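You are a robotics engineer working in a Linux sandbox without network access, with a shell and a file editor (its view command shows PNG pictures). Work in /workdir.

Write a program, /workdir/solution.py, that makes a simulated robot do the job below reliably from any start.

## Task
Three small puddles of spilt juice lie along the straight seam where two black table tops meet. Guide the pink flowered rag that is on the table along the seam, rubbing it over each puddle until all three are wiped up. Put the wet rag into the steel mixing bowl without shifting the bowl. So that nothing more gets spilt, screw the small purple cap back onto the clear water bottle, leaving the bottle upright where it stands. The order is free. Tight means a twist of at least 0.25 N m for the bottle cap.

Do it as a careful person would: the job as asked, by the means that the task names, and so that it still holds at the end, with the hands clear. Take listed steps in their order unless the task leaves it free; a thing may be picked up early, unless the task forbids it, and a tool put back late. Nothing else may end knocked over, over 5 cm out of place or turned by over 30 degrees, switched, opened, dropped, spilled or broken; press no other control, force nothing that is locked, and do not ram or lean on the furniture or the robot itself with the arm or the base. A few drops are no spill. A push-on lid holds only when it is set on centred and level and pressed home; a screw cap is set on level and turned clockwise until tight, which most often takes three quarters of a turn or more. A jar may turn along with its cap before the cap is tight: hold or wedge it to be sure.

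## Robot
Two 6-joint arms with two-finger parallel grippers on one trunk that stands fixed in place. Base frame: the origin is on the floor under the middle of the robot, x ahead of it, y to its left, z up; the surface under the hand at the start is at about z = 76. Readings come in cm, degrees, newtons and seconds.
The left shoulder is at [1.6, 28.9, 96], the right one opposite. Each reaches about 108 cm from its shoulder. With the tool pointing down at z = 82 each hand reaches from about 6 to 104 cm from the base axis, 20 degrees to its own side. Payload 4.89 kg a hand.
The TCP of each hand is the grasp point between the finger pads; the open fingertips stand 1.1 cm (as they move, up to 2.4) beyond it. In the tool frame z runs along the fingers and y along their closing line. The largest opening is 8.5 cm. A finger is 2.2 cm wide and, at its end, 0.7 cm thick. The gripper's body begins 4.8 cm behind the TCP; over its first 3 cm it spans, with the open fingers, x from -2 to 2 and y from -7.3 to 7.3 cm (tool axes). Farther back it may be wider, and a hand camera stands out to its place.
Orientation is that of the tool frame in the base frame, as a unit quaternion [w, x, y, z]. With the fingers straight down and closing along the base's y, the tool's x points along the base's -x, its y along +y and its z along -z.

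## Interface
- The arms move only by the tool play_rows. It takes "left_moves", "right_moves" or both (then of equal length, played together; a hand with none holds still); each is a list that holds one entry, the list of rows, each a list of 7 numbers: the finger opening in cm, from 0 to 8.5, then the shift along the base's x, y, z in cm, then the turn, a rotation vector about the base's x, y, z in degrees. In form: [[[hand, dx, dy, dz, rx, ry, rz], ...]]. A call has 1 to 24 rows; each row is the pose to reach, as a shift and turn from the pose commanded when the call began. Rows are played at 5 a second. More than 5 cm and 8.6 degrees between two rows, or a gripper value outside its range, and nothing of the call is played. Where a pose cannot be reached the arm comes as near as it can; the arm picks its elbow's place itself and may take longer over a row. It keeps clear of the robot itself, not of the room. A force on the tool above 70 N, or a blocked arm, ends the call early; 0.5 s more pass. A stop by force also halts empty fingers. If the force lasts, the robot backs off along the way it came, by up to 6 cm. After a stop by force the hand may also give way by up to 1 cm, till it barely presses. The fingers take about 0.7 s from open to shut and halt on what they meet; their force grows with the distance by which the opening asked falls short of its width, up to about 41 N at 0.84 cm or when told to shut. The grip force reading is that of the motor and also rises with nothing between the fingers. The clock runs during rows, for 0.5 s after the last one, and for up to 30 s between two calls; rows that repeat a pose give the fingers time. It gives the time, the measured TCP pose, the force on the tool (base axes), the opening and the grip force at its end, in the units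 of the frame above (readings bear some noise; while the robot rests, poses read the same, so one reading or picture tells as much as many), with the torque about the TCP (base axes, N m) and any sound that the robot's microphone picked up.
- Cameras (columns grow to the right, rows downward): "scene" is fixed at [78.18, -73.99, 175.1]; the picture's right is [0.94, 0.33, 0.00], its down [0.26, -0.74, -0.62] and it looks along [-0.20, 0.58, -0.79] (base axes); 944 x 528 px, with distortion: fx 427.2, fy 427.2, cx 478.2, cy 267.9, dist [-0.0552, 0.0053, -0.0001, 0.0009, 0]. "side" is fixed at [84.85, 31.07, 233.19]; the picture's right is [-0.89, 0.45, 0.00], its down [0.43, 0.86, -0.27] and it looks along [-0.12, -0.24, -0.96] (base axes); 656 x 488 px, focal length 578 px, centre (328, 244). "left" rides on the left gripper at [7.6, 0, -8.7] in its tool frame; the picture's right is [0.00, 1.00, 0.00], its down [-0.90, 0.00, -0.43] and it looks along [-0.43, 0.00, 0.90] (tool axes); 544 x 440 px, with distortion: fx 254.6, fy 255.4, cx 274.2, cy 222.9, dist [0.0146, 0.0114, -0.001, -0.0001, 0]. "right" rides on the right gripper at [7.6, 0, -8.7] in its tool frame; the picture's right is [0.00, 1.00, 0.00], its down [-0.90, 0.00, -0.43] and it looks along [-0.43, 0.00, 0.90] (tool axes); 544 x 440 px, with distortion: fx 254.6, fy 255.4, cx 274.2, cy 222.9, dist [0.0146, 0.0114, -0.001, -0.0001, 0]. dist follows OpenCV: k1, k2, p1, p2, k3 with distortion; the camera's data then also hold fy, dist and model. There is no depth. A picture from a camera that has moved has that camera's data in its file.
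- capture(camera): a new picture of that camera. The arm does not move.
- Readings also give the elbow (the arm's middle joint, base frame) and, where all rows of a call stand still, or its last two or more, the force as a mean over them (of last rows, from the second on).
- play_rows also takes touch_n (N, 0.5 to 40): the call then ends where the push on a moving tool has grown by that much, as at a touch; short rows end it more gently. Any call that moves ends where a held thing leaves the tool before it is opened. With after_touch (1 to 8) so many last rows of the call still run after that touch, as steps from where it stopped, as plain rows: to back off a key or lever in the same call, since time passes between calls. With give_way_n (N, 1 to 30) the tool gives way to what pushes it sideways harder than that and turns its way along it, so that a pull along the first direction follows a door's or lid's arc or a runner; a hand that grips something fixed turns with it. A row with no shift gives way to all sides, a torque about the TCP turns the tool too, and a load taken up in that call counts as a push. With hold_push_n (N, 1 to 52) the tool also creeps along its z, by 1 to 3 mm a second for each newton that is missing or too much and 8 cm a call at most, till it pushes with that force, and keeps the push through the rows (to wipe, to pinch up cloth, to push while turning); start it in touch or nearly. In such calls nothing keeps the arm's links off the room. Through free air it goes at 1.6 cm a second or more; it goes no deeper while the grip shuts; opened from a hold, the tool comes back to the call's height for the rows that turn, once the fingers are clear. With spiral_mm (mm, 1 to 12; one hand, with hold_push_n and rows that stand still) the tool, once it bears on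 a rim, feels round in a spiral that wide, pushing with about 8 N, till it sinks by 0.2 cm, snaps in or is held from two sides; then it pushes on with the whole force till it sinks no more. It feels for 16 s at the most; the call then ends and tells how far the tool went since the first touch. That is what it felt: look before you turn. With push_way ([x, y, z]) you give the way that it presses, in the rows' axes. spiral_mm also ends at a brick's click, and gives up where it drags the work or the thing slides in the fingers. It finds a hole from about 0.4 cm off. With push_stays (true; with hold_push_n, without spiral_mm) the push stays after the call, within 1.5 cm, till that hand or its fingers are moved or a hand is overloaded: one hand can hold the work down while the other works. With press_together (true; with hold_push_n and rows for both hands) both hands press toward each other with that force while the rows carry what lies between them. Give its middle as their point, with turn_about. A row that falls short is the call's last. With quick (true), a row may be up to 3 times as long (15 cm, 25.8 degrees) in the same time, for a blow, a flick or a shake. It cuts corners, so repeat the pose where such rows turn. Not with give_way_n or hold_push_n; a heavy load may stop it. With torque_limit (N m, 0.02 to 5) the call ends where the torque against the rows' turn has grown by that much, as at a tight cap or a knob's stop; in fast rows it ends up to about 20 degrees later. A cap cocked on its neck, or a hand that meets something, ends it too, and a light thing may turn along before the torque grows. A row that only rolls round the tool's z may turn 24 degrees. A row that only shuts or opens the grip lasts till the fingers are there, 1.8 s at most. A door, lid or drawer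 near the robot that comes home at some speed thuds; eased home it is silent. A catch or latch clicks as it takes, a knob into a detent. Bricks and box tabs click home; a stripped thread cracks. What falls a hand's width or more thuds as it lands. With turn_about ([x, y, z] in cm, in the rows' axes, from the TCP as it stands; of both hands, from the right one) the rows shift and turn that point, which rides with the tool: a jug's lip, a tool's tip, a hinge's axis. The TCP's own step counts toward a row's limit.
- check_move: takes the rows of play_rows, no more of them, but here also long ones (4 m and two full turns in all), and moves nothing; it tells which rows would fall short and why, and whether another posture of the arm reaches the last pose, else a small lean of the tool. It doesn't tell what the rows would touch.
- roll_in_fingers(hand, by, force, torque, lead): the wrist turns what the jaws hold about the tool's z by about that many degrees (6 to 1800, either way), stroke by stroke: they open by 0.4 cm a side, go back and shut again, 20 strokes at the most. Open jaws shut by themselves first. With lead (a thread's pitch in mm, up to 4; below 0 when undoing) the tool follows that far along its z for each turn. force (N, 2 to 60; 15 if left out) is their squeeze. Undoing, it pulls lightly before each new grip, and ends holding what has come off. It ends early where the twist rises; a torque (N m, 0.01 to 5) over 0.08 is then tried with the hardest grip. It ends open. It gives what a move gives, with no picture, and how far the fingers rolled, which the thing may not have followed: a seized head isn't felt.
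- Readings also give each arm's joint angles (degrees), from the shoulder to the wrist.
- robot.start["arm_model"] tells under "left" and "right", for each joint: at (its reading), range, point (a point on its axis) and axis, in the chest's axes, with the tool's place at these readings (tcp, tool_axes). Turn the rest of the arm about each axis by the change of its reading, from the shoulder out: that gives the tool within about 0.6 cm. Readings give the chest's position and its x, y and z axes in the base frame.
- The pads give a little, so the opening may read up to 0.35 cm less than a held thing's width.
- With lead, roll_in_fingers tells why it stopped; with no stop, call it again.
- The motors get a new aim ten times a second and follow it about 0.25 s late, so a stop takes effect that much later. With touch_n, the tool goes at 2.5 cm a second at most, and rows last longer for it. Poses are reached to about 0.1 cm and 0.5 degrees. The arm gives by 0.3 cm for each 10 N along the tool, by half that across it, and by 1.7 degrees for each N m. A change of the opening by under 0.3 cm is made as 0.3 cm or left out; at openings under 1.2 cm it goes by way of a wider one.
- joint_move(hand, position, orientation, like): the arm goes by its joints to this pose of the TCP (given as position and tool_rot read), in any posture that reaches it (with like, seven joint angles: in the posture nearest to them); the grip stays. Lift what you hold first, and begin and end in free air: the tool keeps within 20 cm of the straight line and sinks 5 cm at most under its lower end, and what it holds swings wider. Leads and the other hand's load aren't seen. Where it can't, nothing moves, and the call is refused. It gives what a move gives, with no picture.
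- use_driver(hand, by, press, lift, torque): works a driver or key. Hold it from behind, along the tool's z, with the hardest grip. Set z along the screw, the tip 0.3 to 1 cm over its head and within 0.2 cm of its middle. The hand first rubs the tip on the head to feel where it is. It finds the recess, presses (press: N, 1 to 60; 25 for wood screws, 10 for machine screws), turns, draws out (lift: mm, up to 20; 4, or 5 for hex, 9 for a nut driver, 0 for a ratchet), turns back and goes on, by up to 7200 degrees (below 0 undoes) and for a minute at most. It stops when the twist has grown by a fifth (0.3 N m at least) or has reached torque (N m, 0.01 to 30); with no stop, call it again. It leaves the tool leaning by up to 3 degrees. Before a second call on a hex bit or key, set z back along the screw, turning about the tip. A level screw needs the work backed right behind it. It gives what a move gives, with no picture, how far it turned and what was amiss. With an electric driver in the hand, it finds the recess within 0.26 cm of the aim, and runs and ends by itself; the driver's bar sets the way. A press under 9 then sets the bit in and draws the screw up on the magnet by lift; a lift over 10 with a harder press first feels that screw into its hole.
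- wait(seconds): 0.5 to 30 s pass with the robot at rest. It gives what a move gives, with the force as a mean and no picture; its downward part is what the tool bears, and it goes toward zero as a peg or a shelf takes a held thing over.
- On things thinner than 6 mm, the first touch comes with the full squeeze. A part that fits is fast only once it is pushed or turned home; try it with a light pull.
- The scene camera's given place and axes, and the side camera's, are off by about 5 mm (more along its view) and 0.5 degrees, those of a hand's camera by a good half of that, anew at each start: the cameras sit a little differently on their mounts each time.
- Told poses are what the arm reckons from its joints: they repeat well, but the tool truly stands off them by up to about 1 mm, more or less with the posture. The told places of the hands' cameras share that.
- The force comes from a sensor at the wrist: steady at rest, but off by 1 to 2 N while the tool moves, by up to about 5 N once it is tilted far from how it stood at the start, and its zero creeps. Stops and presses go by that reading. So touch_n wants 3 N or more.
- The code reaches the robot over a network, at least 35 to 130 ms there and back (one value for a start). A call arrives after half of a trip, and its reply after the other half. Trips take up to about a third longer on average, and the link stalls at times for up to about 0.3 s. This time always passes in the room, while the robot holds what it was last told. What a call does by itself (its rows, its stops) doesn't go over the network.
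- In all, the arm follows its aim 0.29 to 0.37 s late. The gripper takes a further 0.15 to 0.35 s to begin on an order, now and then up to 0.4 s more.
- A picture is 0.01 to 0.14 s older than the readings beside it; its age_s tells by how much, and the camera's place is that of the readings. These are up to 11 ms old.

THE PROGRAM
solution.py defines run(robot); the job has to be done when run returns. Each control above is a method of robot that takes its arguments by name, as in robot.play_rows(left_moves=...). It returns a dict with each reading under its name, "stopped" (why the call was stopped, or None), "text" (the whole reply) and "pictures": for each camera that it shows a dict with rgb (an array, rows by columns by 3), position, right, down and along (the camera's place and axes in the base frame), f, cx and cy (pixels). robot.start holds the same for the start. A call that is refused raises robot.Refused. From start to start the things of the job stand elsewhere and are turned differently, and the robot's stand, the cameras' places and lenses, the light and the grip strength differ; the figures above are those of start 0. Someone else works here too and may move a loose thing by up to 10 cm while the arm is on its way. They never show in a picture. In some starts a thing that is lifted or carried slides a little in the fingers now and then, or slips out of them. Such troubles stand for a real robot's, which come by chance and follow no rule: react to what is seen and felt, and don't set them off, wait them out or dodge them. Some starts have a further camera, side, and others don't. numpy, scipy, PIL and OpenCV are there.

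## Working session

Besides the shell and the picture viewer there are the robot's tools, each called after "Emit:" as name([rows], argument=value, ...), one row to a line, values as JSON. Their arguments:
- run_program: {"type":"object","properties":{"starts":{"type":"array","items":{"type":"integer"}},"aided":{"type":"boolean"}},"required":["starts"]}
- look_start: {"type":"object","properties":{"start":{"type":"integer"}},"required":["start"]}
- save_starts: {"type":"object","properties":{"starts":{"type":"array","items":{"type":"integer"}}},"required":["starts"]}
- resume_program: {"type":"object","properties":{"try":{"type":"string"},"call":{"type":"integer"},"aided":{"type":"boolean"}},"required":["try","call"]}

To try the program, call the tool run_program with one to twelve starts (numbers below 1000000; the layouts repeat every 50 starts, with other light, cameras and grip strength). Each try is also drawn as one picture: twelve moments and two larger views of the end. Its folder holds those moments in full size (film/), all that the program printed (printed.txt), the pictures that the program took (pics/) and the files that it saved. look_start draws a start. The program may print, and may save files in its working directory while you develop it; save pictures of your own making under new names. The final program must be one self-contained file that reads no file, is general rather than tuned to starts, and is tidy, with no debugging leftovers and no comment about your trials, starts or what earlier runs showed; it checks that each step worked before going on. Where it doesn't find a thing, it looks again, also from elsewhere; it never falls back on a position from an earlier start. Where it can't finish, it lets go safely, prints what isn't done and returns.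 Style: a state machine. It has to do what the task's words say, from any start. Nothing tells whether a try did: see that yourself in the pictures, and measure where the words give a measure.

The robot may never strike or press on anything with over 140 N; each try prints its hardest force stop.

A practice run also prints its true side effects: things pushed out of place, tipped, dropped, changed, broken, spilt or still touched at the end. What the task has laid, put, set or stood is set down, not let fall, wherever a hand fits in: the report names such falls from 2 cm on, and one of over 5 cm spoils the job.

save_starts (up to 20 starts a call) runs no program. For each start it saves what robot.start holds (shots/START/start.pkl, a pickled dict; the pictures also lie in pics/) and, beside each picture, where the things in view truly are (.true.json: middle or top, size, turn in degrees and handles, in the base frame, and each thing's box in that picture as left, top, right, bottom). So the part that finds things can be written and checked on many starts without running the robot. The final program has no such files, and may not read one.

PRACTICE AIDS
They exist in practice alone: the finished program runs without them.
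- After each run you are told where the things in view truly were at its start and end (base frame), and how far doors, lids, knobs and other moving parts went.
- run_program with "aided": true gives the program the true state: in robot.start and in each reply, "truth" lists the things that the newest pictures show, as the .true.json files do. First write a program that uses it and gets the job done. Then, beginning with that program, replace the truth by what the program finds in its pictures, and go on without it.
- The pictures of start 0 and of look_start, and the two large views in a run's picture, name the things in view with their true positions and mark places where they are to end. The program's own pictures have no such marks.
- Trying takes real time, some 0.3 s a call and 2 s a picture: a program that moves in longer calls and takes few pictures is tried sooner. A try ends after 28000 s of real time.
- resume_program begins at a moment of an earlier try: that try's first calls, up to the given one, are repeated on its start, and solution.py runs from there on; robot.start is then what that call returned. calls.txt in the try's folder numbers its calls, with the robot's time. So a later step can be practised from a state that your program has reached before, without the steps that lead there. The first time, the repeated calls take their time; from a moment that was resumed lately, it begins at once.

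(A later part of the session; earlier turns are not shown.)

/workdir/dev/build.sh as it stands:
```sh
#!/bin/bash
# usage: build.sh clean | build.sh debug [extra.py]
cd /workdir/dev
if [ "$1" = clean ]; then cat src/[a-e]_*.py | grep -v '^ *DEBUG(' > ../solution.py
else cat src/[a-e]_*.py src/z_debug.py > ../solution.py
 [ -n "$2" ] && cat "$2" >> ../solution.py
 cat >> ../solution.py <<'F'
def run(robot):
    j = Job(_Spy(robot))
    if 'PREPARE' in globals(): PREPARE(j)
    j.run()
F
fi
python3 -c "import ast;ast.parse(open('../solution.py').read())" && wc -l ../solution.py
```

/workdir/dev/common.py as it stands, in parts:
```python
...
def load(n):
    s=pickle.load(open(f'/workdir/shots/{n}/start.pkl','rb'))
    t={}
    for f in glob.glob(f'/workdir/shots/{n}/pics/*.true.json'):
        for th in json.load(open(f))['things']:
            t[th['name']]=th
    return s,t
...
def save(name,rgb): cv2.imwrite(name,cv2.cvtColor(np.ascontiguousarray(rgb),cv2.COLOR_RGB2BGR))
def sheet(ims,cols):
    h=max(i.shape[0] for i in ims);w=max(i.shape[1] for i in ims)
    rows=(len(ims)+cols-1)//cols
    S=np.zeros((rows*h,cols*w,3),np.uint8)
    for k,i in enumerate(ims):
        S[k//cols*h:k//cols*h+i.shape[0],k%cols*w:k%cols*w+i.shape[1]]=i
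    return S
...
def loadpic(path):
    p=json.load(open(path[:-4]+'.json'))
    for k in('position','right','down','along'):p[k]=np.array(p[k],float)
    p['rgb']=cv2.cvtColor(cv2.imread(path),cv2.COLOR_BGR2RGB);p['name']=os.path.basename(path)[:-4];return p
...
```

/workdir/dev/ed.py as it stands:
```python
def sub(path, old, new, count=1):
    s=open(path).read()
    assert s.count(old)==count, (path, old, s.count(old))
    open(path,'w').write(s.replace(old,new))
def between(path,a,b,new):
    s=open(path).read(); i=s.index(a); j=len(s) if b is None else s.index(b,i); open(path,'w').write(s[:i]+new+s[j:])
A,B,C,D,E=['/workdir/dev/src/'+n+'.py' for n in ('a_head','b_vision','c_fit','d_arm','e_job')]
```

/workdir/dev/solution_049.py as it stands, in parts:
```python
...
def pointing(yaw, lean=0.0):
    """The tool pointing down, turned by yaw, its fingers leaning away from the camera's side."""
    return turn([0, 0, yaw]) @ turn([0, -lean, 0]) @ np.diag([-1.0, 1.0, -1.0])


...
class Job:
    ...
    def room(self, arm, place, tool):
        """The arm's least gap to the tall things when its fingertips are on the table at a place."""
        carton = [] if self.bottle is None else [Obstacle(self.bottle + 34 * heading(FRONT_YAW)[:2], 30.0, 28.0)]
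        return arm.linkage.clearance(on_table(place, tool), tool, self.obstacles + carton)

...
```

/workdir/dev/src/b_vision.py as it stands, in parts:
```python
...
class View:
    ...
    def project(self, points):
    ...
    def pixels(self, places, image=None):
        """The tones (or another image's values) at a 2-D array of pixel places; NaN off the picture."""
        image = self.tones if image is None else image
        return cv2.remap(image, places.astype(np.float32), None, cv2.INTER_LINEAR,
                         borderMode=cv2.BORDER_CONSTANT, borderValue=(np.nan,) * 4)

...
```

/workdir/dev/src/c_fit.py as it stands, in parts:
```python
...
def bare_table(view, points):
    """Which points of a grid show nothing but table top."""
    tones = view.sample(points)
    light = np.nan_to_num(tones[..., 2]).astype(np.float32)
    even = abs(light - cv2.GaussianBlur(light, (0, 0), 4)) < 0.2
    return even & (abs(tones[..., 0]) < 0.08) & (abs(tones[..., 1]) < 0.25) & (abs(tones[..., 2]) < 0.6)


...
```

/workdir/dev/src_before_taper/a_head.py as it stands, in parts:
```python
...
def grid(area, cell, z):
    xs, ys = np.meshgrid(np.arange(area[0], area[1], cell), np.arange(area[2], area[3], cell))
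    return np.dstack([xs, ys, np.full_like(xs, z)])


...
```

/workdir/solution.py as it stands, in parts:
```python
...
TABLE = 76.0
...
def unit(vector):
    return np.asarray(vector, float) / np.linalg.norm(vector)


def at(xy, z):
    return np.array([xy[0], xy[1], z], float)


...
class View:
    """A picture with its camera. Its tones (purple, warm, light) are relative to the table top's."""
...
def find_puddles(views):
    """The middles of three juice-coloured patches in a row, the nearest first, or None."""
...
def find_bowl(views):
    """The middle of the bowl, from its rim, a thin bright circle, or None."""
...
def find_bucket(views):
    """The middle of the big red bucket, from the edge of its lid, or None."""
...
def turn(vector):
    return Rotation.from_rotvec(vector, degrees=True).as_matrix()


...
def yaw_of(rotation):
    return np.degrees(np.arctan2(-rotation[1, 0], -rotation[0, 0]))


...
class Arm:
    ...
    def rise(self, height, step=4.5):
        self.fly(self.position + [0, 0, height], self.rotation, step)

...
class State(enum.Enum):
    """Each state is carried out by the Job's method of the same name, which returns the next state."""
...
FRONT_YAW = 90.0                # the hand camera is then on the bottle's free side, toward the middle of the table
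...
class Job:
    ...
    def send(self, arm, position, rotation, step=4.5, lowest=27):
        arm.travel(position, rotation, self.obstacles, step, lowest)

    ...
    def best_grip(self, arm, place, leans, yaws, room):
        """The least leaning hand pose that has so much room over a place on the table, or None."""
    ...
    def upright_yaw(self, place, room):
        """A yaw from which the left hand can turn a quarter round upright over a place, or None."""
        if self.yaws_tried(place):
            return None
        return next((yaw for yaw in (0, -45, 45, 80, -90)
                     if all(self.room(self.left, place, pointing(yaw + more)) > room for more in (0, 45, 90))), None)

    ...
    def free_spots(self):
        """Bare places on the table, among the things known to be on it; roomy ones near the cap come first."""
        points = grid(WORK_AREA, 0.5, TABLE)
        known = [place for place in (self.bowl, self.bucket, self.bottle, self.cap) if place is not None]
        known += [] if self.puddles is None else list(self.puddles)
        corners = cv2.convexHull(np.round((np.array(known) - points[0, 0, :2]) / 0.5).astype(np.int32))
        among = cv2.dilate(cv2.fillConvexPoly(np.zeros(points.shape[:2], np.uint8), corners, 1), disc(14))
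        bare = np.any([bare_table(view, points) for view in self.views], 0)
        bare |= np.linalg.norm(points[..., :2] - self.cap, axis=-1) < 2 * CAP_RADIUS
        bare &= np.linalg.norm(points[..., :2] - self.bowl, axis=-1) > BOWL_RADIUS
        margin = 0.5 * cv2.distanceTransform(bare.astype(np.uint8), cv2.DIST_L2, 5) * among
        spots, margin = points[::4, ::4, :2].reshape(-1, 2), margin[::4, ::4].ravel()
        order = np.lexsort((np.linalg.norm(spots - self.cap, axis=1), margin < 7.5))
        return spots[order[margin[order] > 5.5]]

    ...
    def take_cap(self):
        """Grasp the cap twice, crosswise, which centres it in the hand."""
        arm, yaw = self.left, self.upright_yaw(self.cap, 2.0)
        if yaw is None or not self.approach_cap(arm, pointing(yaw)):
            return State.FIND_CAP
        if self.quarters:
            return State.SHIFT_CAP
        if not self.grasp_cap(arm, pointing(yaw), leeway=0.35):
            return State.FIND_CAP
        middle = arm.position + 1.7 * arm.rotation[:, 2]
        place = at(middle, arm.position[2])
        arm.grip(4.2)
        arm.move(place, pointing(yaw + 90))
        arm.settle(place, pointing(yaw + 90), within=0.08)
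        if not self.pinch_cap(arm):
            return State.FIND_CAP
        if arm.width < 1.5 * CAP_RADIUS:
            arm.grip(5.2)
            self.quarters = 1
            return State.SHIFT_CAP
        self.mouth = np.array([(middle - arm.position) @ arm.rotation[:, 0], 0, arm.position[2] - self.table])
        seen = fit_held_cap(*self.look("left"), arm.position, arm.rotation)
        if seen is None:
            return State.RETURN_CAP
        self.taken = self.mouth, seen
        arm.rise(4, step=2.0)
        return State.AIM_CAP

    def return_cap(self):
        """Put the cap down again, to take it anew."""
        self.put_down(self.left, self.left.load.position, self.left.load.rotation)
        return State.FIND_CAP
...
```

```bash
cd /workdir && for d in runs/03[5-9]_* runs/040_* runs/045_*; do [ -f $d/log.txt ] && echo "$(basename $d) $(grep -m1 '^survey' $d/log.txt | cut -c1-42) | $(grep -m1 -A14 '^shift' $d/log.txt | grep -E '^shift|^routes' | tr '\n' ' ' | cut -c1-140)"; done | grep -E '040|045|039'
```

```text
039_start40 survey [61. 54.] [57.363  1.581] [[ 53.971 | 
039_start41 survey [61.5 44. ] [62.008 -9.454] [[ 54.3 | 
040_start50 survey [56.5 45. ] [ 60.653 -10.586] [[ 49 | shift right [57.446 17.325] -29.999999999999996 [ 45. -25.] 0 routes [-3.0, -2.6, 3.0] 
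040_start51 survey [55.  49.5] [63.491 -5.648] [[ 48.3 | shift right [57.079 22.179] -15.000000000000002 [47. 13.] 0 routes [3.0] 
040_start52 survey [55.5 50. ] [63.251 -7.839] [[ 48.8 | shift right [56.984 21.634] -0.0 [47. 13.] 0 routes [3.0] 
040_start53 survey [51.  44.5] [ 54.423 -12.114] [[ 43 | shift right [51.983 17.22 ] -0.0 [41.  7.] 0 routes [3.0] 
040_start54 survey [56. 50.] [ 71.175 -10.933] [[ 49.8 | shift right [57.349 21.924] -0.0 [53. 11.] 0 routes [3.0] 
040_start55 survey [57. 50.] [ 65.572 -11.659] [[ 49.5 | shift right [57.128 21.883] -0.0 [55. 11.] 0 routes [3.0] 
040_start56 survey [60.  49.5] [66.204 -0.086] [[ 53.3 | shift right [61.905 21.795] -29.999999999999996 [ 49. -13.] 0 routes [-3.0, -3.2, 3.0] 
040_start57 survey [55.5 55.5] [56.893 -3.914] [[ 48.5 | shift right [57.012 27.202] -0.0 [49. 21.] 0 routes [3.0] 
040_start58 survey [60.5 56. ] [64.74   0.409] [[ 54.1 | shift right [61.942 26.99 ] -0.0 [55. 21.] 0 routes [3.0] 
040_start59 survey [60.5 55.5] [61.374  0.024] [[ 53.2 | shift right [61.477 26.935] -15.000000000000002 [53. 23.] 0 routes [3.0] 
040_start60 survey [60.5 45.5] [66.603 -9.328] [[ 54.0 | shift right [62.108 16.969] -0.0 [51.  9.] 0 routes [3.0] 
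040_start61 survey [56.  44.5] [ 50.78  -14.714] [[ 49 | shift right [57.013 16.72 ] -0.0 [67.  5.] 0 routes [3.0] 
045_start62 survey [60.5 50.5] [58.739 -2.448] [[ 53.4 | shift right [61.752 22.204] -0.0 [85.  1.] 0 routes [0.5, 3.0] 
045_start63 survey [60.  49.5] [70.003 -9.48 ] [[ 53.3 | shift right [62.047 21.709] -0.0 [57. 11.] 0 routes [3.0] 
045_start64 survey [50.5 44.5] [ 66.29  -18.041] [[ 44 | shift right [52.292 16.938] -0.0 [53.  3.] 0 routes [3.0] 
045_start65 survey [60.5 50. ] [63.123  1.198] [[ 53.1 | shift right [62.34  21.948] -59.99999999999999 [87. -1.] 0 routes [-3.0, -2.3, 3.0] 
045_start66 survey [55.5 49.5] [ 59.417 -15.337] [[ 48 | shift right [56.843 22.15 ] -0.0 [51. 11.] 0 routes [3.0] 
045_start67 survey [61.  50.5] [60.696 -8.208] [[ 54.3 | shift right [62.152 21.703] -0.0 [53. 15.] 0 routes [3.0] 
045_start68 survey [55. 55.] [51.27   2.576] [[ 46.38  | shift right [57.033 26.724] 15.000000000000002 [45. 27.] 0 routes [3.0] 
045_start69 survey [55.  55.5] [65.559 -0.592] [[ 48.5 | shift right [56.945 26.564] -0.0 [51. 19.] 0 routes [3.0] 
045_start70 survey [50.5 45.5] [ 50.728 -17.607] [[ 44 | shift right [51.92  17.012] -0.0 [57.  5.] 0 routes [3.0] 
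045_start71 survey [63.5 47. ] [56.958 -2.349] [[ 54.5 | shift right [62.097 22.093] 135.0 [85.  1.] 0 routes [0.8, 2.9] 
045_start72 survey [55. 55.] [68.809 -6.593] [[ 48.437 | shift right [57.25  26.832] -0.0 [53. 17.] 0 routes [3.0] 
045_start73 survey [50.5 50. ] [ 57.533 -11.134] [[ 44 | shift right [51.693 21.78 ] -0.0 [47. 11.] 0 routes [3.0] 
```

```bash
cd /workdir && grep -l slipped runs/0*/printed.txt | while read f; do d=$(dirname $f); grep -q FORCED $d/log.txt 2>/dev/null || echo "$d: $(grep -c slipped $f) $(grep slipped $f | sed 's/.* at \([A-Z_]*\);.*/\1/' | tr '\n' ' ') $(tail -1 $f | cut -c1-40)"; done; for r in 040_start52 040_start54 045_start62; do echo == $r; awk '/w 0\.[0-9]+ g/ && prev ~ /w (2\.[89]|3\.[0-3])/ {print p3; print p2; print prev; print $0; print "--"} /^\[.*->/ {p3=p2; p2=prev; prev=$0}' runs/$r/log.txt | cut -c1-200; done; sed -n 20,32p runs/049_start80/calls.txt | tr '\n' '|'
```

```text
runs/015_start31: 1 AIM_CAP  Not done: the cap is not screwed tight o
runs/023_start31: 1 AIM_CAP  Not done: the cap is not screwed tight o
runs/030_start6: 2 ROLL_CAP ROLL_CAP  Not done: the cap is not screwed tight o
runs/031_start6: 1 ROLL_CAP  Not done: the cap is not screwed tight o
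runs/040_start52: 2 SHIFT_CAP AIM_CAP  Not done: the cap is not screwed tight o
runs/040_start54: 1 SHIFT_CAP  The job is done.
runs/045_start62: 2 AIM_CAP SHIFT_CAP  The job is done.
runs/049_start74: 1 SHIFT_CAP  Not done: the cap is not screwed tight o
runs/049_start80: 1 SHIFT_CAP  The job is done.
== 040_start52
[22] 27.5 r 1x[5.2, 0.0, 0.0, 0.42, 0.0, 0.0, 0.0]  -> [57.02, 21.63, 78.41] yaw -0.0 lean [0.3, 0.0] F [-0.1, 0.1, -0.1] T [-0.04, 0.01, -0.01] w 5.24 g 0.1 
[23] 29.7 r 4x[0.0, 0.0, 0.0, 0.0, 0.0, 0.0, 0.0]  -> [57.02, 21.65, 78.43] yaw 0.0 lean [-0.1, 0.1] F [-0.4, -0.6, -0.6] T [0.08, -0.06, 0.0] w 3.13 g 27.1 
[24] 30.9 r 2x[0.0, 0.0, 0.0, 3.57, 0.0, 0.0, 0.0]  -> [57.01, 21.63, 81.99] yaw 0.0 lean [-0.1, 0.1] F [-0.1, -0.7, -0.8] T [0.09, 0.0, 0.0] w 3.13 g 27.1 
[25] 32.6 r 5x[0.0, -10.01, -8.63, 0.01, -0.11, -0.11, 0.0]  -> [47.02, 12.99, 81.99] yaw -0.0 lean [0.1, 0.2] F [0.5, 0.1, -0.2] T [-0.03, 0.08, 0.02] w 0.0 g 21.6 STOP stopped in row 5 (right hand):
--
[70] 96.3 l 4x[0.0, 0.0, 0.0, 0.0, 0.0, 0.0, 0.0]  -> [46.88, 13.08, 78.47] yaw 89.9 lean [0.1, -0.2] F [-0.4, 0.0, 0.0] T [0.0, -0.05, -0.01] w 3.04 g 27.0 
[72] 98.0 l 3x[0.0, 0.0, 0.0, 4.0, 0.0, 0.0, 0.0]  -> [46.84, 13.07, 82.45] yaw 89.9 lean [0.1, -0.2] F [0.5, -0.5, 0.5] T [0.08, 0.08, -0.03] w 3.04 g 26.5 
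[73] 100.4 l 8x[0.0, 0.0, 0.0, 25.55, 0.0, 0.0, 0.0]  -> [46.83, 13.06, 107.99] yaw 89.9 lean [-0.0, -0.2] F [-0.1, -0.2, 0.2] T [0.04, 0.0, -0.01] w 3.04 g 26.6 
[74] 102.1 l 14x[0.0, 40.67, 23.94, 0.01, 0.16, -0.0, 0.08]  -> [60.73, 21.23, 107.99] yaw 89.8 lean [0.2, -0.0] F [-0.3, -0.2, 0.5] T [0.03, -0.04, 0.0] w 0.0 g 21.9 STOP stopped in row 5 (left hand)
--
== 040_start54
[21] 26.2 r 1x[5.2, 0.0, 0.0, 0.42, 0.0, 0.0, 0.0]  -> [57.31, 21.96, 78.46] yaw -0.0 lean [0.0, 0.0] F [-0.3, 0.0, 0.0] T [0.02, -0.06, -0.01] w 5.24 g 0.0 
[22] 28.1 r 4x[0.0, 0.0, 0.0, 0.0, 0.0, 0.0, 0.0]  -> [57.31, 21.96, 78.47] yaw -0.0 lean [0.0, 0.0] F [-0.5, -0.1, 0.3] T [0.03, -0.1, -0.01] w 3.12 g 39.1 
[23] 29.2 r 2x[0.0, 0.0, 0.0, 3.53, 0.0, 0.0, 0.0]  -> [57.3, 21.97, 81.93] yaw -0.0 lean [0.0, 0.0] F [0.6, 0.3, 0.1] T [-0.06, 0.07, -0.03] w 3.12 g 39.6 
[24] 30.8 r 4x[0.0, -4.3, -10.97, 0.07, 0.0, 0.0, 0.0]  -> [53.01, 10.97, 82.04] yaw -0.0 lean [0.1, 0.1] F [-0.4, -0.1, 0.4] T [0.03, -0.05, -0.02] w 0.0 g 31.8 STOP stopped in row 4 (right hand): th
--
== 045_start62
[43] 66.5 l 12x[4.2, -0.0, 0.01, -0.01, -0.18, -0.36, 89.66]  -> [85.46, 1.09, 78.53] yaw 89.7 lean [0.2, -0.0] F [0.4, -0.1, 0.0] T [0.02, 0.06, -0.01] w 4.2 g 0.0 
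[44] 68.4 l 4x[0.0, 0.0, 0.0, 0.0, 0.0, 0.0, 0.0]  -> [85.46, 1.09, 78.53] yaw 89.6 lean [0.2, -0.0] F [0.0, -0.1, 0.5] T [0.01, 0.01, -0.01] w 3.08 g 37.1 
[46] 69.9 l 3x[0.0, 0.0, 0.0, 4.0, 0.0, 0.0, 0.0]  -> [85.45, 1.11, 82.53] yaw 89.6 lean [0.0, 0.0] F [0.2, -0.1, 0.2] T [0.01, 0.02, -0.01] w 3.04 g 37.0 
[47] 72.0 l 6x[0.0, 0.0, 0.0, 20.47, -3.2, -6.22, 0.0]  -> [85.49, 1.1, 103.0] yaw 89.4 lean [6.5, -3.5] F [0.2, -0.4, -0.7] T [0.04, 0.03, 0.01] w 0.0 g 30.3 STOP stopped in row 6 (left hand): the he
--
[132] 196.5 r 10x[5.2, -0.02, -0.01, -1.96, 0.0, 0.0, 0.0] {'touch_n': 3} -> [82.34, 0.27, 78.03] yaw 134.9 lean [0.2, 0.2] F [0.3, 0.4, 0.7] T [-0.07, 0.05, 0.01] w 5.24 g 0.1 STOP stopped in row 6 (
[133] 197.4 r 1x[5.2, 0.0, 0.0, 0.42, 0.0, 0.0, 0.0]  -> [82.3, 0.25, 78.46] yaw 134.9 lean [0.2, 0.2] F [0.1, 0.6, -0.6] T [-0.08, 0.01, 0.0] w 5.24 g 0.0 
[134] 199.5 r 4x[0.0, 0.0, 0.0, 0.0, 0.0, 0.0, 0.0]  -> [82.3, 0.25, 78.46] yaw 134.9 lean [0.2, 0.2] F [0.5, 0.5, -0.3] T [-0.08, 0.05, -0.01] w 3.08 g 37.0 
[135] 200.8 r 2x[0.0, 0.0, -0.02, 3.54, -0.17, 0.19, 0.13]  -> [82.3, 0.25, 81.99] yaw 135.3 lean [-0.2, 0.1] F [-0.2, 0.5, -1.0] T [-0.07, -0.03, -0.01] w 0.0 g 29.0 STOP stopped in row 2 (right hand
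--
20 26.0 s play_rows|21 26.9 s play_rows|22 29.0 s play_rows|23 30.2 s play_rows|24 31.8 s play_rows|25 34.4 s wait|26 36.5 s play_rows|27 38.3 s play_rows|28 38.4 s capture|29 38.5 s capture|30 38.6 s capture|31 42.8 s play_rows|32 42.9 s capture|
```

```bash
cd /workdir && ls shots | wc -l && sed -n 1,44p dev/common.py && cat > dev/t53.py <<'F'
import sys,glob,numpy as np,pickle,json
sys.path.insert(0,'/workdir/dev')
from common import *
import importlib.util
sp=importlib.util.spec_from_file_location('s','/workdir/dev/solution_049.py'); S=importlib.util.module_from_spec(sp); sp.loader.exec_module(S)
class R: pass
def job(n):
    r=R(); r.start=pickle.load(open(f'/workdir/shots/{n}/start.pkl','rb')); j=S.Job(r)
    T={}
    for f in glob.glob(f'/workdir/shots/{n}/**/*.true.json',recursive=True):
        d=json.load(open(f))
        for t in (d if isinstance(d,list) else d.get('things',d.get('truth'))): T[t['name']]=t
    return j,T
if __name__=='__main__':
  for n in (24,0,6,12,15):
    j,T=job(n)
    b=np.array(T['water bottle']['centre'][:2]); sh=b-[87.2,41.1]
    j.bottle=b; j.bucket=sh+[55.6,50.3]; j.bowl=np.array(T['steel mixing bowl']['centre'][:2]); cap=sh+[57,22]
    print(n,'bowl',j.bowl,'bucket',j.bucket,'cap',cap)
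    xs=np.arange(37,80,3); print('    ',' '.join('%4d'%x for x in xs))
    for y in np.arange(round(cap[1])+3,round(cap[1])-19,-3):
        row=[]
        for x in xs:
            p=np.array([x,y],float)
            g={yaw:j.room(j.left,p,S.pointing(yaw)) for yaw in (-90,-45,0,45,90,135)}
            row.append(max(min(g[y0],g[y0+45],g[y0+90]) for y0 in (-90,-45,0,45)))
        print('%4d'%y,' '.join('%4.1f'%max(v,-9) for v in row))
F
python3 dev/t53.py
```

```text
50
import pickle, json, glob, numpy as np, cv2, os
def load(n):
    s=pickle.load(open(f'/workdir/shots/{n}/start.pkl','rb'))
    t={}
    for f in glob.glob(f'/workdir/shots/{n}/pics/*.true.json'):
        for th in json.load(open(f))['things']:
            t[th['name']]=th
    return s,t
def pics(s):
    return s['pictures'] if 'pictures' in s else {k:s[k] for k in ('scene','side','left','right') if k in s}
def save(name,rgb): cv2.imwrite(name,cv2.cvtColor(np.ascontiguousarray(rgb),cv2.COLOR_RGB2BGR))
def sheet(ims,cols):
    h=max(i.shape[0] for i in ims);w=max(i.shape[1] for i in ims)
    rows=(len(ims)+cols-1)//cols
    S=np.zeros((rows*h,cols*w,3),np.uint8)
    for k,i in enumerate(ims):
        S[k//cols*h:k//cols*h+i.shape[0],k%cols*w:k%cols*w+i.shape[1]]=i
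    return S
def proj(p,X):
    X=np.atleast_2d(np.asarray(X,float))-p['position']
    z=X@p['along'];x=X@p['right']/z;y=X@p['down']/z
    d=p.get('dist')
    if d is not None:
        k1,k2,p1,p2,k3=d;r2=x*x+y*y;g=1+k1*r2+k2*r2**2+k3*r2**3
        x,y=x*g+2*p1*x*y+p2*(r2+2*x*x),y*g+p1*(r2+2*y*y)+2*p2*x*y
    return np.stack([p['f']*x+p['cx'],p.get('fy',p['f'])*y+p['cy']],1)
def ray(p,uv):
    uv=np.atleast_2d(np.asarray(uv,float))
    K=np.array([[p['f'],0,p['cx']],[0,p.get('fy',p['f']),p['cy']],[0,0,1]])
    d=np.array(p.get('dist',np.zeros(5)),float)
    n=cv2.undistortPoints(uv.reshape(-1,1,2),K,d).reshape(-1,2)
    r=n[:,:1]*np.array(p['right'])+n[:,1:]*np.array(p['down'])+np.array(p['along'])
    return r/np.linalg.norm(r,axis=1,keepdims=True)
def onz(p,uv,z):
    r=ray(p,uv);return p['position']+r*((z-p['position'][2])/r[:,2])[:,None]
def crop(p,X,half,sc):
    u,v=proj(p,X)[0]
    M=np.array([[sc,0,-sc*(u-half)],[0,sc,-sc*(v-half)]])
    return cv2.warpAffine(p['rgb'],M,(int(2*half*sc),int(2*half*sc)),flags=cv2.INTER_CUBIC)
def tri(obs):
    A=np.zeros((3,3));b=np.zeros(3)
    for o,r in obs:
        M=np.eye(3)-np.outer(r,r);A+=M;b+=M@o
    return np.linalg.solve(A,b)
24 bowl [ 58.6 -11.6] bucket [55.6 45.3] cap [57. 17.]
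       37   40   43   46   49   52   55   58   61   64   67   70   73   76   79
  20  6.7  4.2  1.8 -0.6 -3.0 -5.2 -5.2 -5.2 -5.2 -5.2 -5.2 -5.2 -5.2 -3.8 -2.6
  17  6.4  4.2  2.0 -0.2 -2.2 -4.0 -5.2 -5.2 -5.2 -5.2 -5.2 -5.2 -3.6 -2.2 -1.2
  14  6.7  4.6  2.7  0.8 -0.9 -2.4 -3.6 -4.4 -4.7 -4.5 -3.7 -2.6 -1.2 -0.5  0.2
  11  7.3  5.5  3.8  2.2  0.7 -0.5 -1.3 -1.9 -2.0 -1.7 -0.9  0.2  0.8  1.3  1.7
   8  8.5  6.8  5.3  3.9  2.8  1.5  0.5  0.1  0.3  1.0  1.9  2.5  2.8  3.0  3.1
   5  8.9  6.9  4.9  2.6  0.5 -1.2 -2.4 -2.9 -2.7 -1.7 -0.6  0.7  1.7  3.0  4.5
   2  6.9  4.7  2.7  0.7 -1.6 -3.7 -4.5 -4.1 -4.4 -4.3 -3.4 -2.1 -1.0  0.5  2.4
  -1  5.2  2.7  0.5 -1.5 -3.4 -5.9 -7.0 -6.9 -7.0 -6.8 -4.4 -3.6 -3.6 -1.8  0.4
0 bowl [ 60.2 -11.1] bucket [55.6 45.3] cap [57. 17.]
       37   40   43   46   49   52   55   58   61   64   67   70   73   76   79
  20  6.7  4.2  1.8 -0.6 -3.0 -5.2 -5.2 -5.2 -5.2 -5.2 -5.2 -5.2 -5.2 -3.8 -2.6
  17  6.5  4.2  2.0 -0.1 -2.2 -4.0 -5.2 -5.2 -5.2 -5.2 -5.2 -5.2 -3.6 -2.2 -1.2
  14  6.7  4.6  2.7  0.8 -0.9 -2.4 -3.6 -4.4 -4.7 -4.5 -3.7 -2.6 -1.2 -0.5  0.2
  11  7.4  5.5  3.8  2.2  0.8 -0.4 -1.3 -1.9 -2.0 -1.7 -0.9  0.2  0.8  1.3  1.7
   8  8.5  6.9  5.3  4.0  2.8  1.8  0.5 -0.3 -0.4  0.1  1.1  2.2  2.8  3.0  3.1
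   5  9.8  7.6  5.7  3.5  1.2 -0.7 -2.3 -3.2 -3.4 -2.8 -1.6 -0.5  0.7  1.8  3.4
   2  7.9  5.5  3.4  1.5 -0.7 -3.0 -4.8 -4.9 -4.6 -5.0 -4.0 -3.1 -2.2 -0.8  1.0
  -1  6.3  3.7  1.3 -0.9 -2.7 -4.9 -7.0 -7.0 -7.0 -7.0 -6.0 -3.6 -3.6 -3.2 -1.2
6 bowl [66.6  0.6] bucket [60.6 50.3] cap [62. 22.]
       37   40   43   46   49   52   55   58   61   64   67   70   73   76   79
  25 14.0 11.3  8.6  5.9  3.3  0.8 -1.7 -4.0 -5.2 -5.2 -5.2 -5.2 -5.2 -5.2 -5.2
  22 13.4 10.9  8.4  6.0  3.6  1.3 -0.9 -2.8 -4.5 -5.2 -5.2 -5.2 -5.2 -4.8 -3.2
  19 13.2 10.9  8.6  6.4  4.2  2.2  0.3 -1.3 -2.6 -3.5 -4.0 -3.9 -3.3 -2.2 -0.8
  16 13.3 11.2  9.1  7.2  5.2  3.4  1.0 -1.0 -2.7 -3.6 -3.6 -3.6 -2.3 -1.3 -0.1
  13 13.0 10.4  7.8  5.4  3.1  1.1 -0.8 -3.2 -5.3 -5.6 -5.1 -5.7 -4.8 -3.6 -3.0
  10 12.2  9.3  6.4  3.7  1.2 -1.1 -3.1 -4.9 -7.0 -7.0 -7.0 -7.0 -6.8 -4.2 -3.6
   7 11.7  8.7  5.7  2.8 -0.2 -3.0 -5.3 -7.0 -7.0 -7.0 -7.0 -7.0 -7.0 -6.8 -4.8
   4 11.5  8.5  5.5  2.5 -0.5 -3.5 -6.5 -7.0 -7.0 -8.7 -9.0 -7.9 -7.0 -7.0 -5.7
12 bowl [58.9 -2.3] bucket [60.6 50.3] cap [62. 22.]
       37   40   43   46   49   52   55   58   61   64   67   70   73   76   79
  25 14.0 11.3  8.6  5.9  3.3  0.7 -1.7 -4.0 -5.2 -5.2 -5.2 -5.2 -5.2 -5.2 -5.2
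  22 13.4 10.9  8.4  6.0  3.6  1.3 -0.9 -2.9 -4.5 -5.2 -5.2 -5.2 -5.2 -4.8 -3.2
  19 12.7 10.4  8.2  6.2  4.2  2.2  0.3 -1.3 -2.6 -3.6 -4.0 -3.9 -3.3 -2.2 -0.8
  16 10.4  8.4  6.2  4.0  2.0  0.4 -0.7 -1.2 -1.1 -1.1 -1.4 -1.2 -0.5  0.5  1.2
  13  8.3  6.1  4.2  2.0 -0.3 -2.1 -3.5 -3.6 -3.6 -3.0 -1.9 -0.6  0.4  1.8  3.3
  10  6.4  4.0  1.9  0.1 -2.2 -4.5 -5.8 -5.4 -5.7 -5.6 -3.6 -3.5 -2.3 -0.7  1.3
   7  4.8  2.2 -0.2 -2.3 -4.0 -6.4 -7.0 -7.0 -7.0 -7.0 -5.4 -3.6 -3.6 -3.0 -0.7
   4  4.0  1.1 -1.9 -4.4 -6.6 -7.0 -7.0 -7.0 -7.0 -7.0 -7.0 -5.8 -3.6 -3.6 -1.5
15 bowl [63.3  1.3] bucket [60.6 50.3] cap [62. 22.]
       37   40   43   46   49   52   55   58   61   64   67   70   73   76   79
  25 14.0 11.3  8.6  5.9  3.3  0.7 -1.7 -4.0 -5.2 -5.2 -5.2 -5.2 -5.2 -5.2 -5.2
  22 13.4 10.9  8.4  6.0  3.6  1.3 -0.9 -2.9 -4.5 -5.2 -5.2 -5.2 -5.2 -4.8 -3.2
  19 13.2 10.9  8.6  6.4  4.2  2.2  0.3 -1.3 -2.6 -3.6 -4.0 -3.9 -3.3 -2.2 -0.8
  16 11.3  8.9  6.7  4.6  2.7  0.4 -1.8 -3.5 -3.6 -3.6 -3.6 -2.9 -1.8 -0.7  0.5
  13  9.8  7.2  4.7  2.4  0.4 -1.4 -3.9 -6.0 -6.3 -5.9 -6.4 -5.1 -3.6 -3.5 -2.0
  10  8.8  5.9  3.1  0.5 -1.8 -3.8 -5.5 -7.0 -7.0 -7.0 -7.0 -6.9 -4.6 -3.6 -3.6
   7  8.3  5.3  2.4 -0.6 -3.6 -6.0 -7.0 -7.0 -7.4 -7.3 -7.0 -7.0 -7.0 -5.0 -3.6
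   4  8.2  5.2  2.2 -0.7 -3.7 -6.7 -7.0 -7.5 -9.0 -9.0 -8.5 -7.0 -7.0 -5.3 -3.6
```

```bash
cd /workdir/dev && python3 - <<'F'
from ed import *
sub(E,"""        order = np.lexsort((np.linalg.norm(spots - self.cap, axis=1), margin < 7.5))
""","""        order = np.argsort(np.linalg.norm(spots - self.cap, axis=1) - 3 * np.minimum(margin, 7.5))
""")
sub(E,"""        arm.rise(4, step=2.0)
        return State.AIM_CAP
""","""        arm.rise(4, step=2.0)
        away = place[:2] - self.bottle
        if np.linalg.norm(away) > 22:
            self.send(arm, at(self.bottle + 17 * unit(away), TABLE + 11), pointing(FRONT_YAW), step=3.5, lowest=11)
        return State.AIM_CAP
""")
sub(E,'''        """Grasp the cap twice, crosswise, which centres it in the hand."""''','''        """Grasp the cap twice, crosswise, which centres it in the hand, and bring it low over the table to the bottle."""''')
F
./build.sh debug; cat > t54.py <<'F'
import sys,glob,numpy as np,pickle,json,os,re
sys.path.insert(0,'/workdir/dev')
from common import *
os.chdir('/tmp')
import importlib.util
sp=importlib.util.spec_from_file_location('s','/workdir/solution.py'); S=importlib.util.module_from_spec(sp); sp.loader.exec_module(S)
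LOG=[]
S.DEBUG=lambda *a: LOG.append(a)
class R: pass
def one(d):
    n=int(d.split('start')[-1]); r=R(); r.start,T=load(n%50); j=S.Job(r)
    b=np.array(T['water bottle']['centre'][:2]); sh=b-[87.2,41.1]
    P=[loadpic(f) for f in sorted(glob.glob(d+'/pics/*.png'))[:16]]
    V=[S.View(p) for p in P]
    names=[p['name'] for p in P]
    k=[i for i,x in enumerate(names) if x.endswith('left')]
    # FIND_CAP views: from the 4th left picture on
    i=k[3]; e=i+3+(names[i+3].endswith('side'))
    j.views=V[i:e]; j.bowl=S.find_bowl(V[:i]); j.bucket=S.find_bucket(V[:i]); j.puddles=S.find_puddles(V[:i]); j.bottle=b; j.cap=sh+[57,22]
    yaws=sorted(range(-90,166,15),key=abs)
    for room,arm in S.itertools.product((2.5,.7),(j.right,j.left)):
        tool=j.best_grip(arm,j.cap,(0,10,20,35,-45),yaws,room)
        if tool is not None: break
    yaw=S.yaw_of(tool)
    turns=[S.turn([0,0,o-yaw])@tool for o in sorted(yaws[::2],key=lambda o:abs(o-yaw))]
    for spot in j.free_spots():
        if j.upright_yaw(spot,3.5) is not None:
            end=next((e for e in turns if j.room(arm,spot,e)>3.5),None)
            if end is not None: break
    def route(arm,p0,t0,p1,t1,lowest):
        arm.reading[arm.side+'_position']=p0; arm.reading[arm.side+'_tool_rot']=np.roll(S.Rotation.from_matrix(t0).as_quat(),1)
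        arm.fly=lambda *a,**k:None; LOG.clear(); j.send(arm,p1,t1,lowest=lowest); return LOG[-1][1]
    r1=route(arm,S.at(j.cap,82),tool,S.at(spot,80.4),end,6)
    y=j.upright_yaw(spot,2.0)
    r2=route(j.left,S.at(spot,82.4),S.pointing(y+90),S.at(b+17*S.unit(spot-b),87),S.pointing(90),11)
    return f"{os.path.basename(d)} sh {np.round(sh)} bowl {np.round(j.bowl-sh)} spot {np.round(spot-sh)} d {np.linalg.norm(spot-j.cap):.0f} yaw {yaw:.0f}->{S.yaw_of(end):.0f} {r1} take {y} {r2}"
if __name__=='__main__':
    from multiprocessing import Pool
    with Pool(4) as p:
        for l in p.imap(one,sorted(glob.glob('/workdir/runs/04[059]_start*'))): print(l)
F
nproc; time python3 t54.py
```

```text
1441 ../solution.py
2
040_start50 sh [ 0. -5.] bowl [61. -6.] spot [47. 12.] d 14 yaw -0->-0 [3.0] take -45 [1.2, 3.0]
040_start51 sh [0. 0.] bowl [63. -6.] spot [47. 13.] d 13 yaw -0->-0 [3.0] take 0 [1.2, 3.0]
040_start52 sh [0. 0.] bowl [63. -8.] spot [51. 11.] d 13 yaw -0->-0 [3.0] take -45 [1.2, 3.0]
040_start53 sh [-5. -5.] bowl [59. -7.] spot [46. 12.] d 15 yaw -0->-0 [3.0] take -45 [1.2, 3.0]
040_start54 sh [0. 0.] bowl [ 71. -11.] spot [53. 11.] d 12 yaw -0->-0 [3.0] take 0 [1.3, 3.0]
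040_start55 sh [0. 0.] bowl [ 66. -12.] spot [55. 11.] d 11 yaw -0->-0 [3.0] take 0 [1.2, 3.0]
040_start56 sh [5. 0.] bowl [61. -0.] spot [46. 15.] d 13 yaw -45->0 [2.8] take -90 [1.2, 3.0]
040_start57 sh [0. 5.] bowl [57. -9.] spot [49. 16.] d 10 yaw -0->-0 [3.0] take 0 [1.2, 3.0]
040_start58 sh [5. 5.] bowl [60. -5.] spot [50. 16.] d 9 yaw -0->-0 [3.0] take -45 [1.2, 3.0]
040_start59 sh [5. 5.] bowl [56. -5.] spot [48. 18.] d 10 yaw -0->-0 [3.0] take -45 [1.2, 3.0]
040_start60 sh [ 5. -5.] bowl [62. -4.] spot [46. 14.] d 14 yaw -0->-0 [3.0] take 0 [1.2, 3.0]
040_start61 sh [ 0. -5.] bowl [ 51. -10.] spot [67. 10.] d 16 yaw -0->-0 [3.0] take -90 [3.0]
045_start62 sh [5. 0.] bowl [54. -2.] spot [80.  1.] d 31 yaw 15->45 [0.4, 3.0] take 0 [3.0]
045_start63 sh [5. 0.] bowl [65. -9.] spot [52. 11.] d 12 yaw -0->-0 [3.0] take 0 [1.3, 3.0]
045_start64 sh [-5. -5.] bowl [ 71. -13.] spot [50. 10.] d 14 yaw -0->-0 [3.0] take 0 [1.2, 3.0]
045_start65 sh [5. 0.] bowl [58.  1.] spot [82. -1.] d 34 yaw -60->45 [-3.0, -2.2, 3.0] take 45 [3.0]
045_start66 sh [0. 0.] bowl [ 59. -15.] spot [51. 11.] d 13 yaw -0->-0 [3.0] take 0 [1.2, 3.0]
045_start67 sh [5. 0.] bowl [56. -8.] spot [48. 15.] d 11 yaw -0->-0 [3.0] take -45 [1.2, 3.0]
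045_start68 sh [0. 5.] bowl [51. -2.] spot [45. 22.] d 12 yaw -0->-0 [3.0] take -45 [1.2, 1.4, 3.0]
045_start69 sh [0. 5.] bowl [66. -6.] spot [51. 14.] d 10 yaw -0->-0 [3.0] take 0 [1.2, 3.0]
045_start70 sh [-5. -5.] bowl [ 56. -13.] spot [60. 10.] d 12 yaw -0->-0 [3.0] take -90 [2.8]
045_start71 sh [5. 0.] bowl [52. -2.] spot [78.  1.] d 30 yaw 15->45 [0.4, 3.0] take 0 [3.0]
045_start72 sh [0. 5.] bowl [ 69. -12.] spot [53. 12.] d 11 yaw -0->-0 [3.0] take 0 [1.3, 3.0]
045_start73 sh [-5.  0.] bowl [ 63. -11.] spot [52. 11.] d 12 yaw -0->-0 [3.0] take -45 [1.3, 3.0]
049_start74 sh [ 0. -5.] bowl [59. -7.] spot [ 43. -24.] d 48 yaw -0->-0 [-4.0, -3.8, 3.0] take 0 [-3.8, 3.0]
049_start75 sh [ 5. -5.] bowl [ 52. -10.] spot [62. 10.] d 13 yaw -0->-0 [3.0] take -90 [2.8]
049_start76 sh [ 0. -5.] bowl [60. -1.] spot [ 45. -18.] d 42 yaw -30->-0 [-3.4, -3.8, 3.0] take 0 [-3.8, 3.0]
049_start77 sh [0. 5.] bowl [ 64. -15.] spot [51. 14.] d 10 yaw -0->-0 [3.0] take 0 [1.2, 3.0]
049_start78 sh [5. 0.] bowl [54. -1.] spot [80. -1.] d 33 yaw -60->30 [-1.4, 1.6, 3.0] take 0 [3.0]
049_start79 sh [0. 5.] bowl [64. -3.] spot [47. 18.] d 11 yaw -0->-0 [3.0] take 0 [1.2, 3.0]
049_start80 sh [5. 0.] bowl [ 60. -10.] spot [48. 15.] d 11 yaw -0->-0 [3.0] take 0 [1.2, 3.0]
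049_start81 sh [ 5. -5.] bowl [ 57. -10.] spot [70. 10.] d 18 yaw -0->-0 [3.0] take -90 [3.0]
049_start82 sh [0. 0.] bowl [58. -8.] spot [47. 13.] d 13 yaw -0->-0 [3.0] take -45 [1.2, 3.0]
049_start83 sh [-5.  0.] bowl [54. -3.] spot [80.  1.] d 31 yaw 15->45 [0.4, 3.0] take 0 [3.0]
049_start84 sh [ 5. -5.] bowl [ 62. -13.] spot [52.  8.] d 15 yaw -0->-0 [3.0] take -45 [1.3, 3.0]
049_start85 sh [ 5. -5.] bowl [65. -4.] spot [48. 12.] d 13 yaw -0->-0 [3.0] take 0 [1.2, 3.0]
real	0m27.485s
user	0m52.866s
sys	0m1.086s
```

```bash
cd /workdir/dev && cat > t55.py <<'F'
from t54 import *
def prep(d):
    n=int(d.split('start')[-1]); r=R(); r.start,T=load(n%50); j=S.Job(r)
    b=np.array(T['water bottle']['centre'][:2]); sh=b-[87.2,41.1]
    P=[loadpic(f) for f in sorted(glob.glob(d+'/pics/*.png'))[:16]]
    V=[S.View(p) for p in P]; names=[p['name'] for p in P]
    k=[i for i,x in enumerate(names) if x.endswith('left')]
    i=k[3]; e=i+3+(names[i+3].endswith('side'))
    j.views=V[i:e]; j.bowl=S.find_bowl(V[:i]); j.bucket=S.find_bucket(V[:i]); j.puddles=S.find_puddles(V[:i]); j.bottle=b; j.cap=sh+[57,22]
    return j,sh,V,names
tiles=[]
for run in ('049_start74','049_start76','045_start62','045_start65','049_start78','049_start83'):
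    j,sh,V,names=prep('/workdir/runs/'+run)
    pts=S.grid((30+sh[0],80+sh[0],-15+sh[1],35+sh[1]),0.125,76)
    v=V[names.index([x for x in names if x.endswith('right')][3])]
    im=np.nan_to_num(v.pixels(v.project(pts),v.rgb)).astype(np.uint8).copy()
    p5=S.grid((30+sh[0],80+sh[0],-15+sh[1],35+sh[1]),0.5,76)
    bare=np.any([S.bare_table(w,p5) for w in j.views],0)
    im[~np.kron(bare,np.ones((4,4),bool)),2]=200
    ok={tuple(s) for s in j.free_spots()}
    for x in np.arange(35,70,2.):
        for y in np.arange(-3,30,2.):
            p=np.array([x,y]); g={yaw:j.room(j.left,p,S.pointing(yaw)) for yaw in (-90,-45,0,45,90,135)}
            room=max(min(g[y0],g[y0+45],g[y0+90]) for y0 in (-90,-45,0,45))
            c=tuple(((p-pts[0,0,:2])/0.125).astype(int).tolist())
            if room>2.2: cv2.circle(im,c,5,(0,255,0) if room>3.5 else (255,255,0),1)
            if (x,y) in ok: cv2.circle(im,c,2,(255,255,255),-1)
    cv2.putText(im,run,(5,15),0,.5,(255,255,0)); tiles.append(im)
save('/tmp/spots.png',sheet(tiles,3))
F
python3 t55.py
```

```text
(no output)
```

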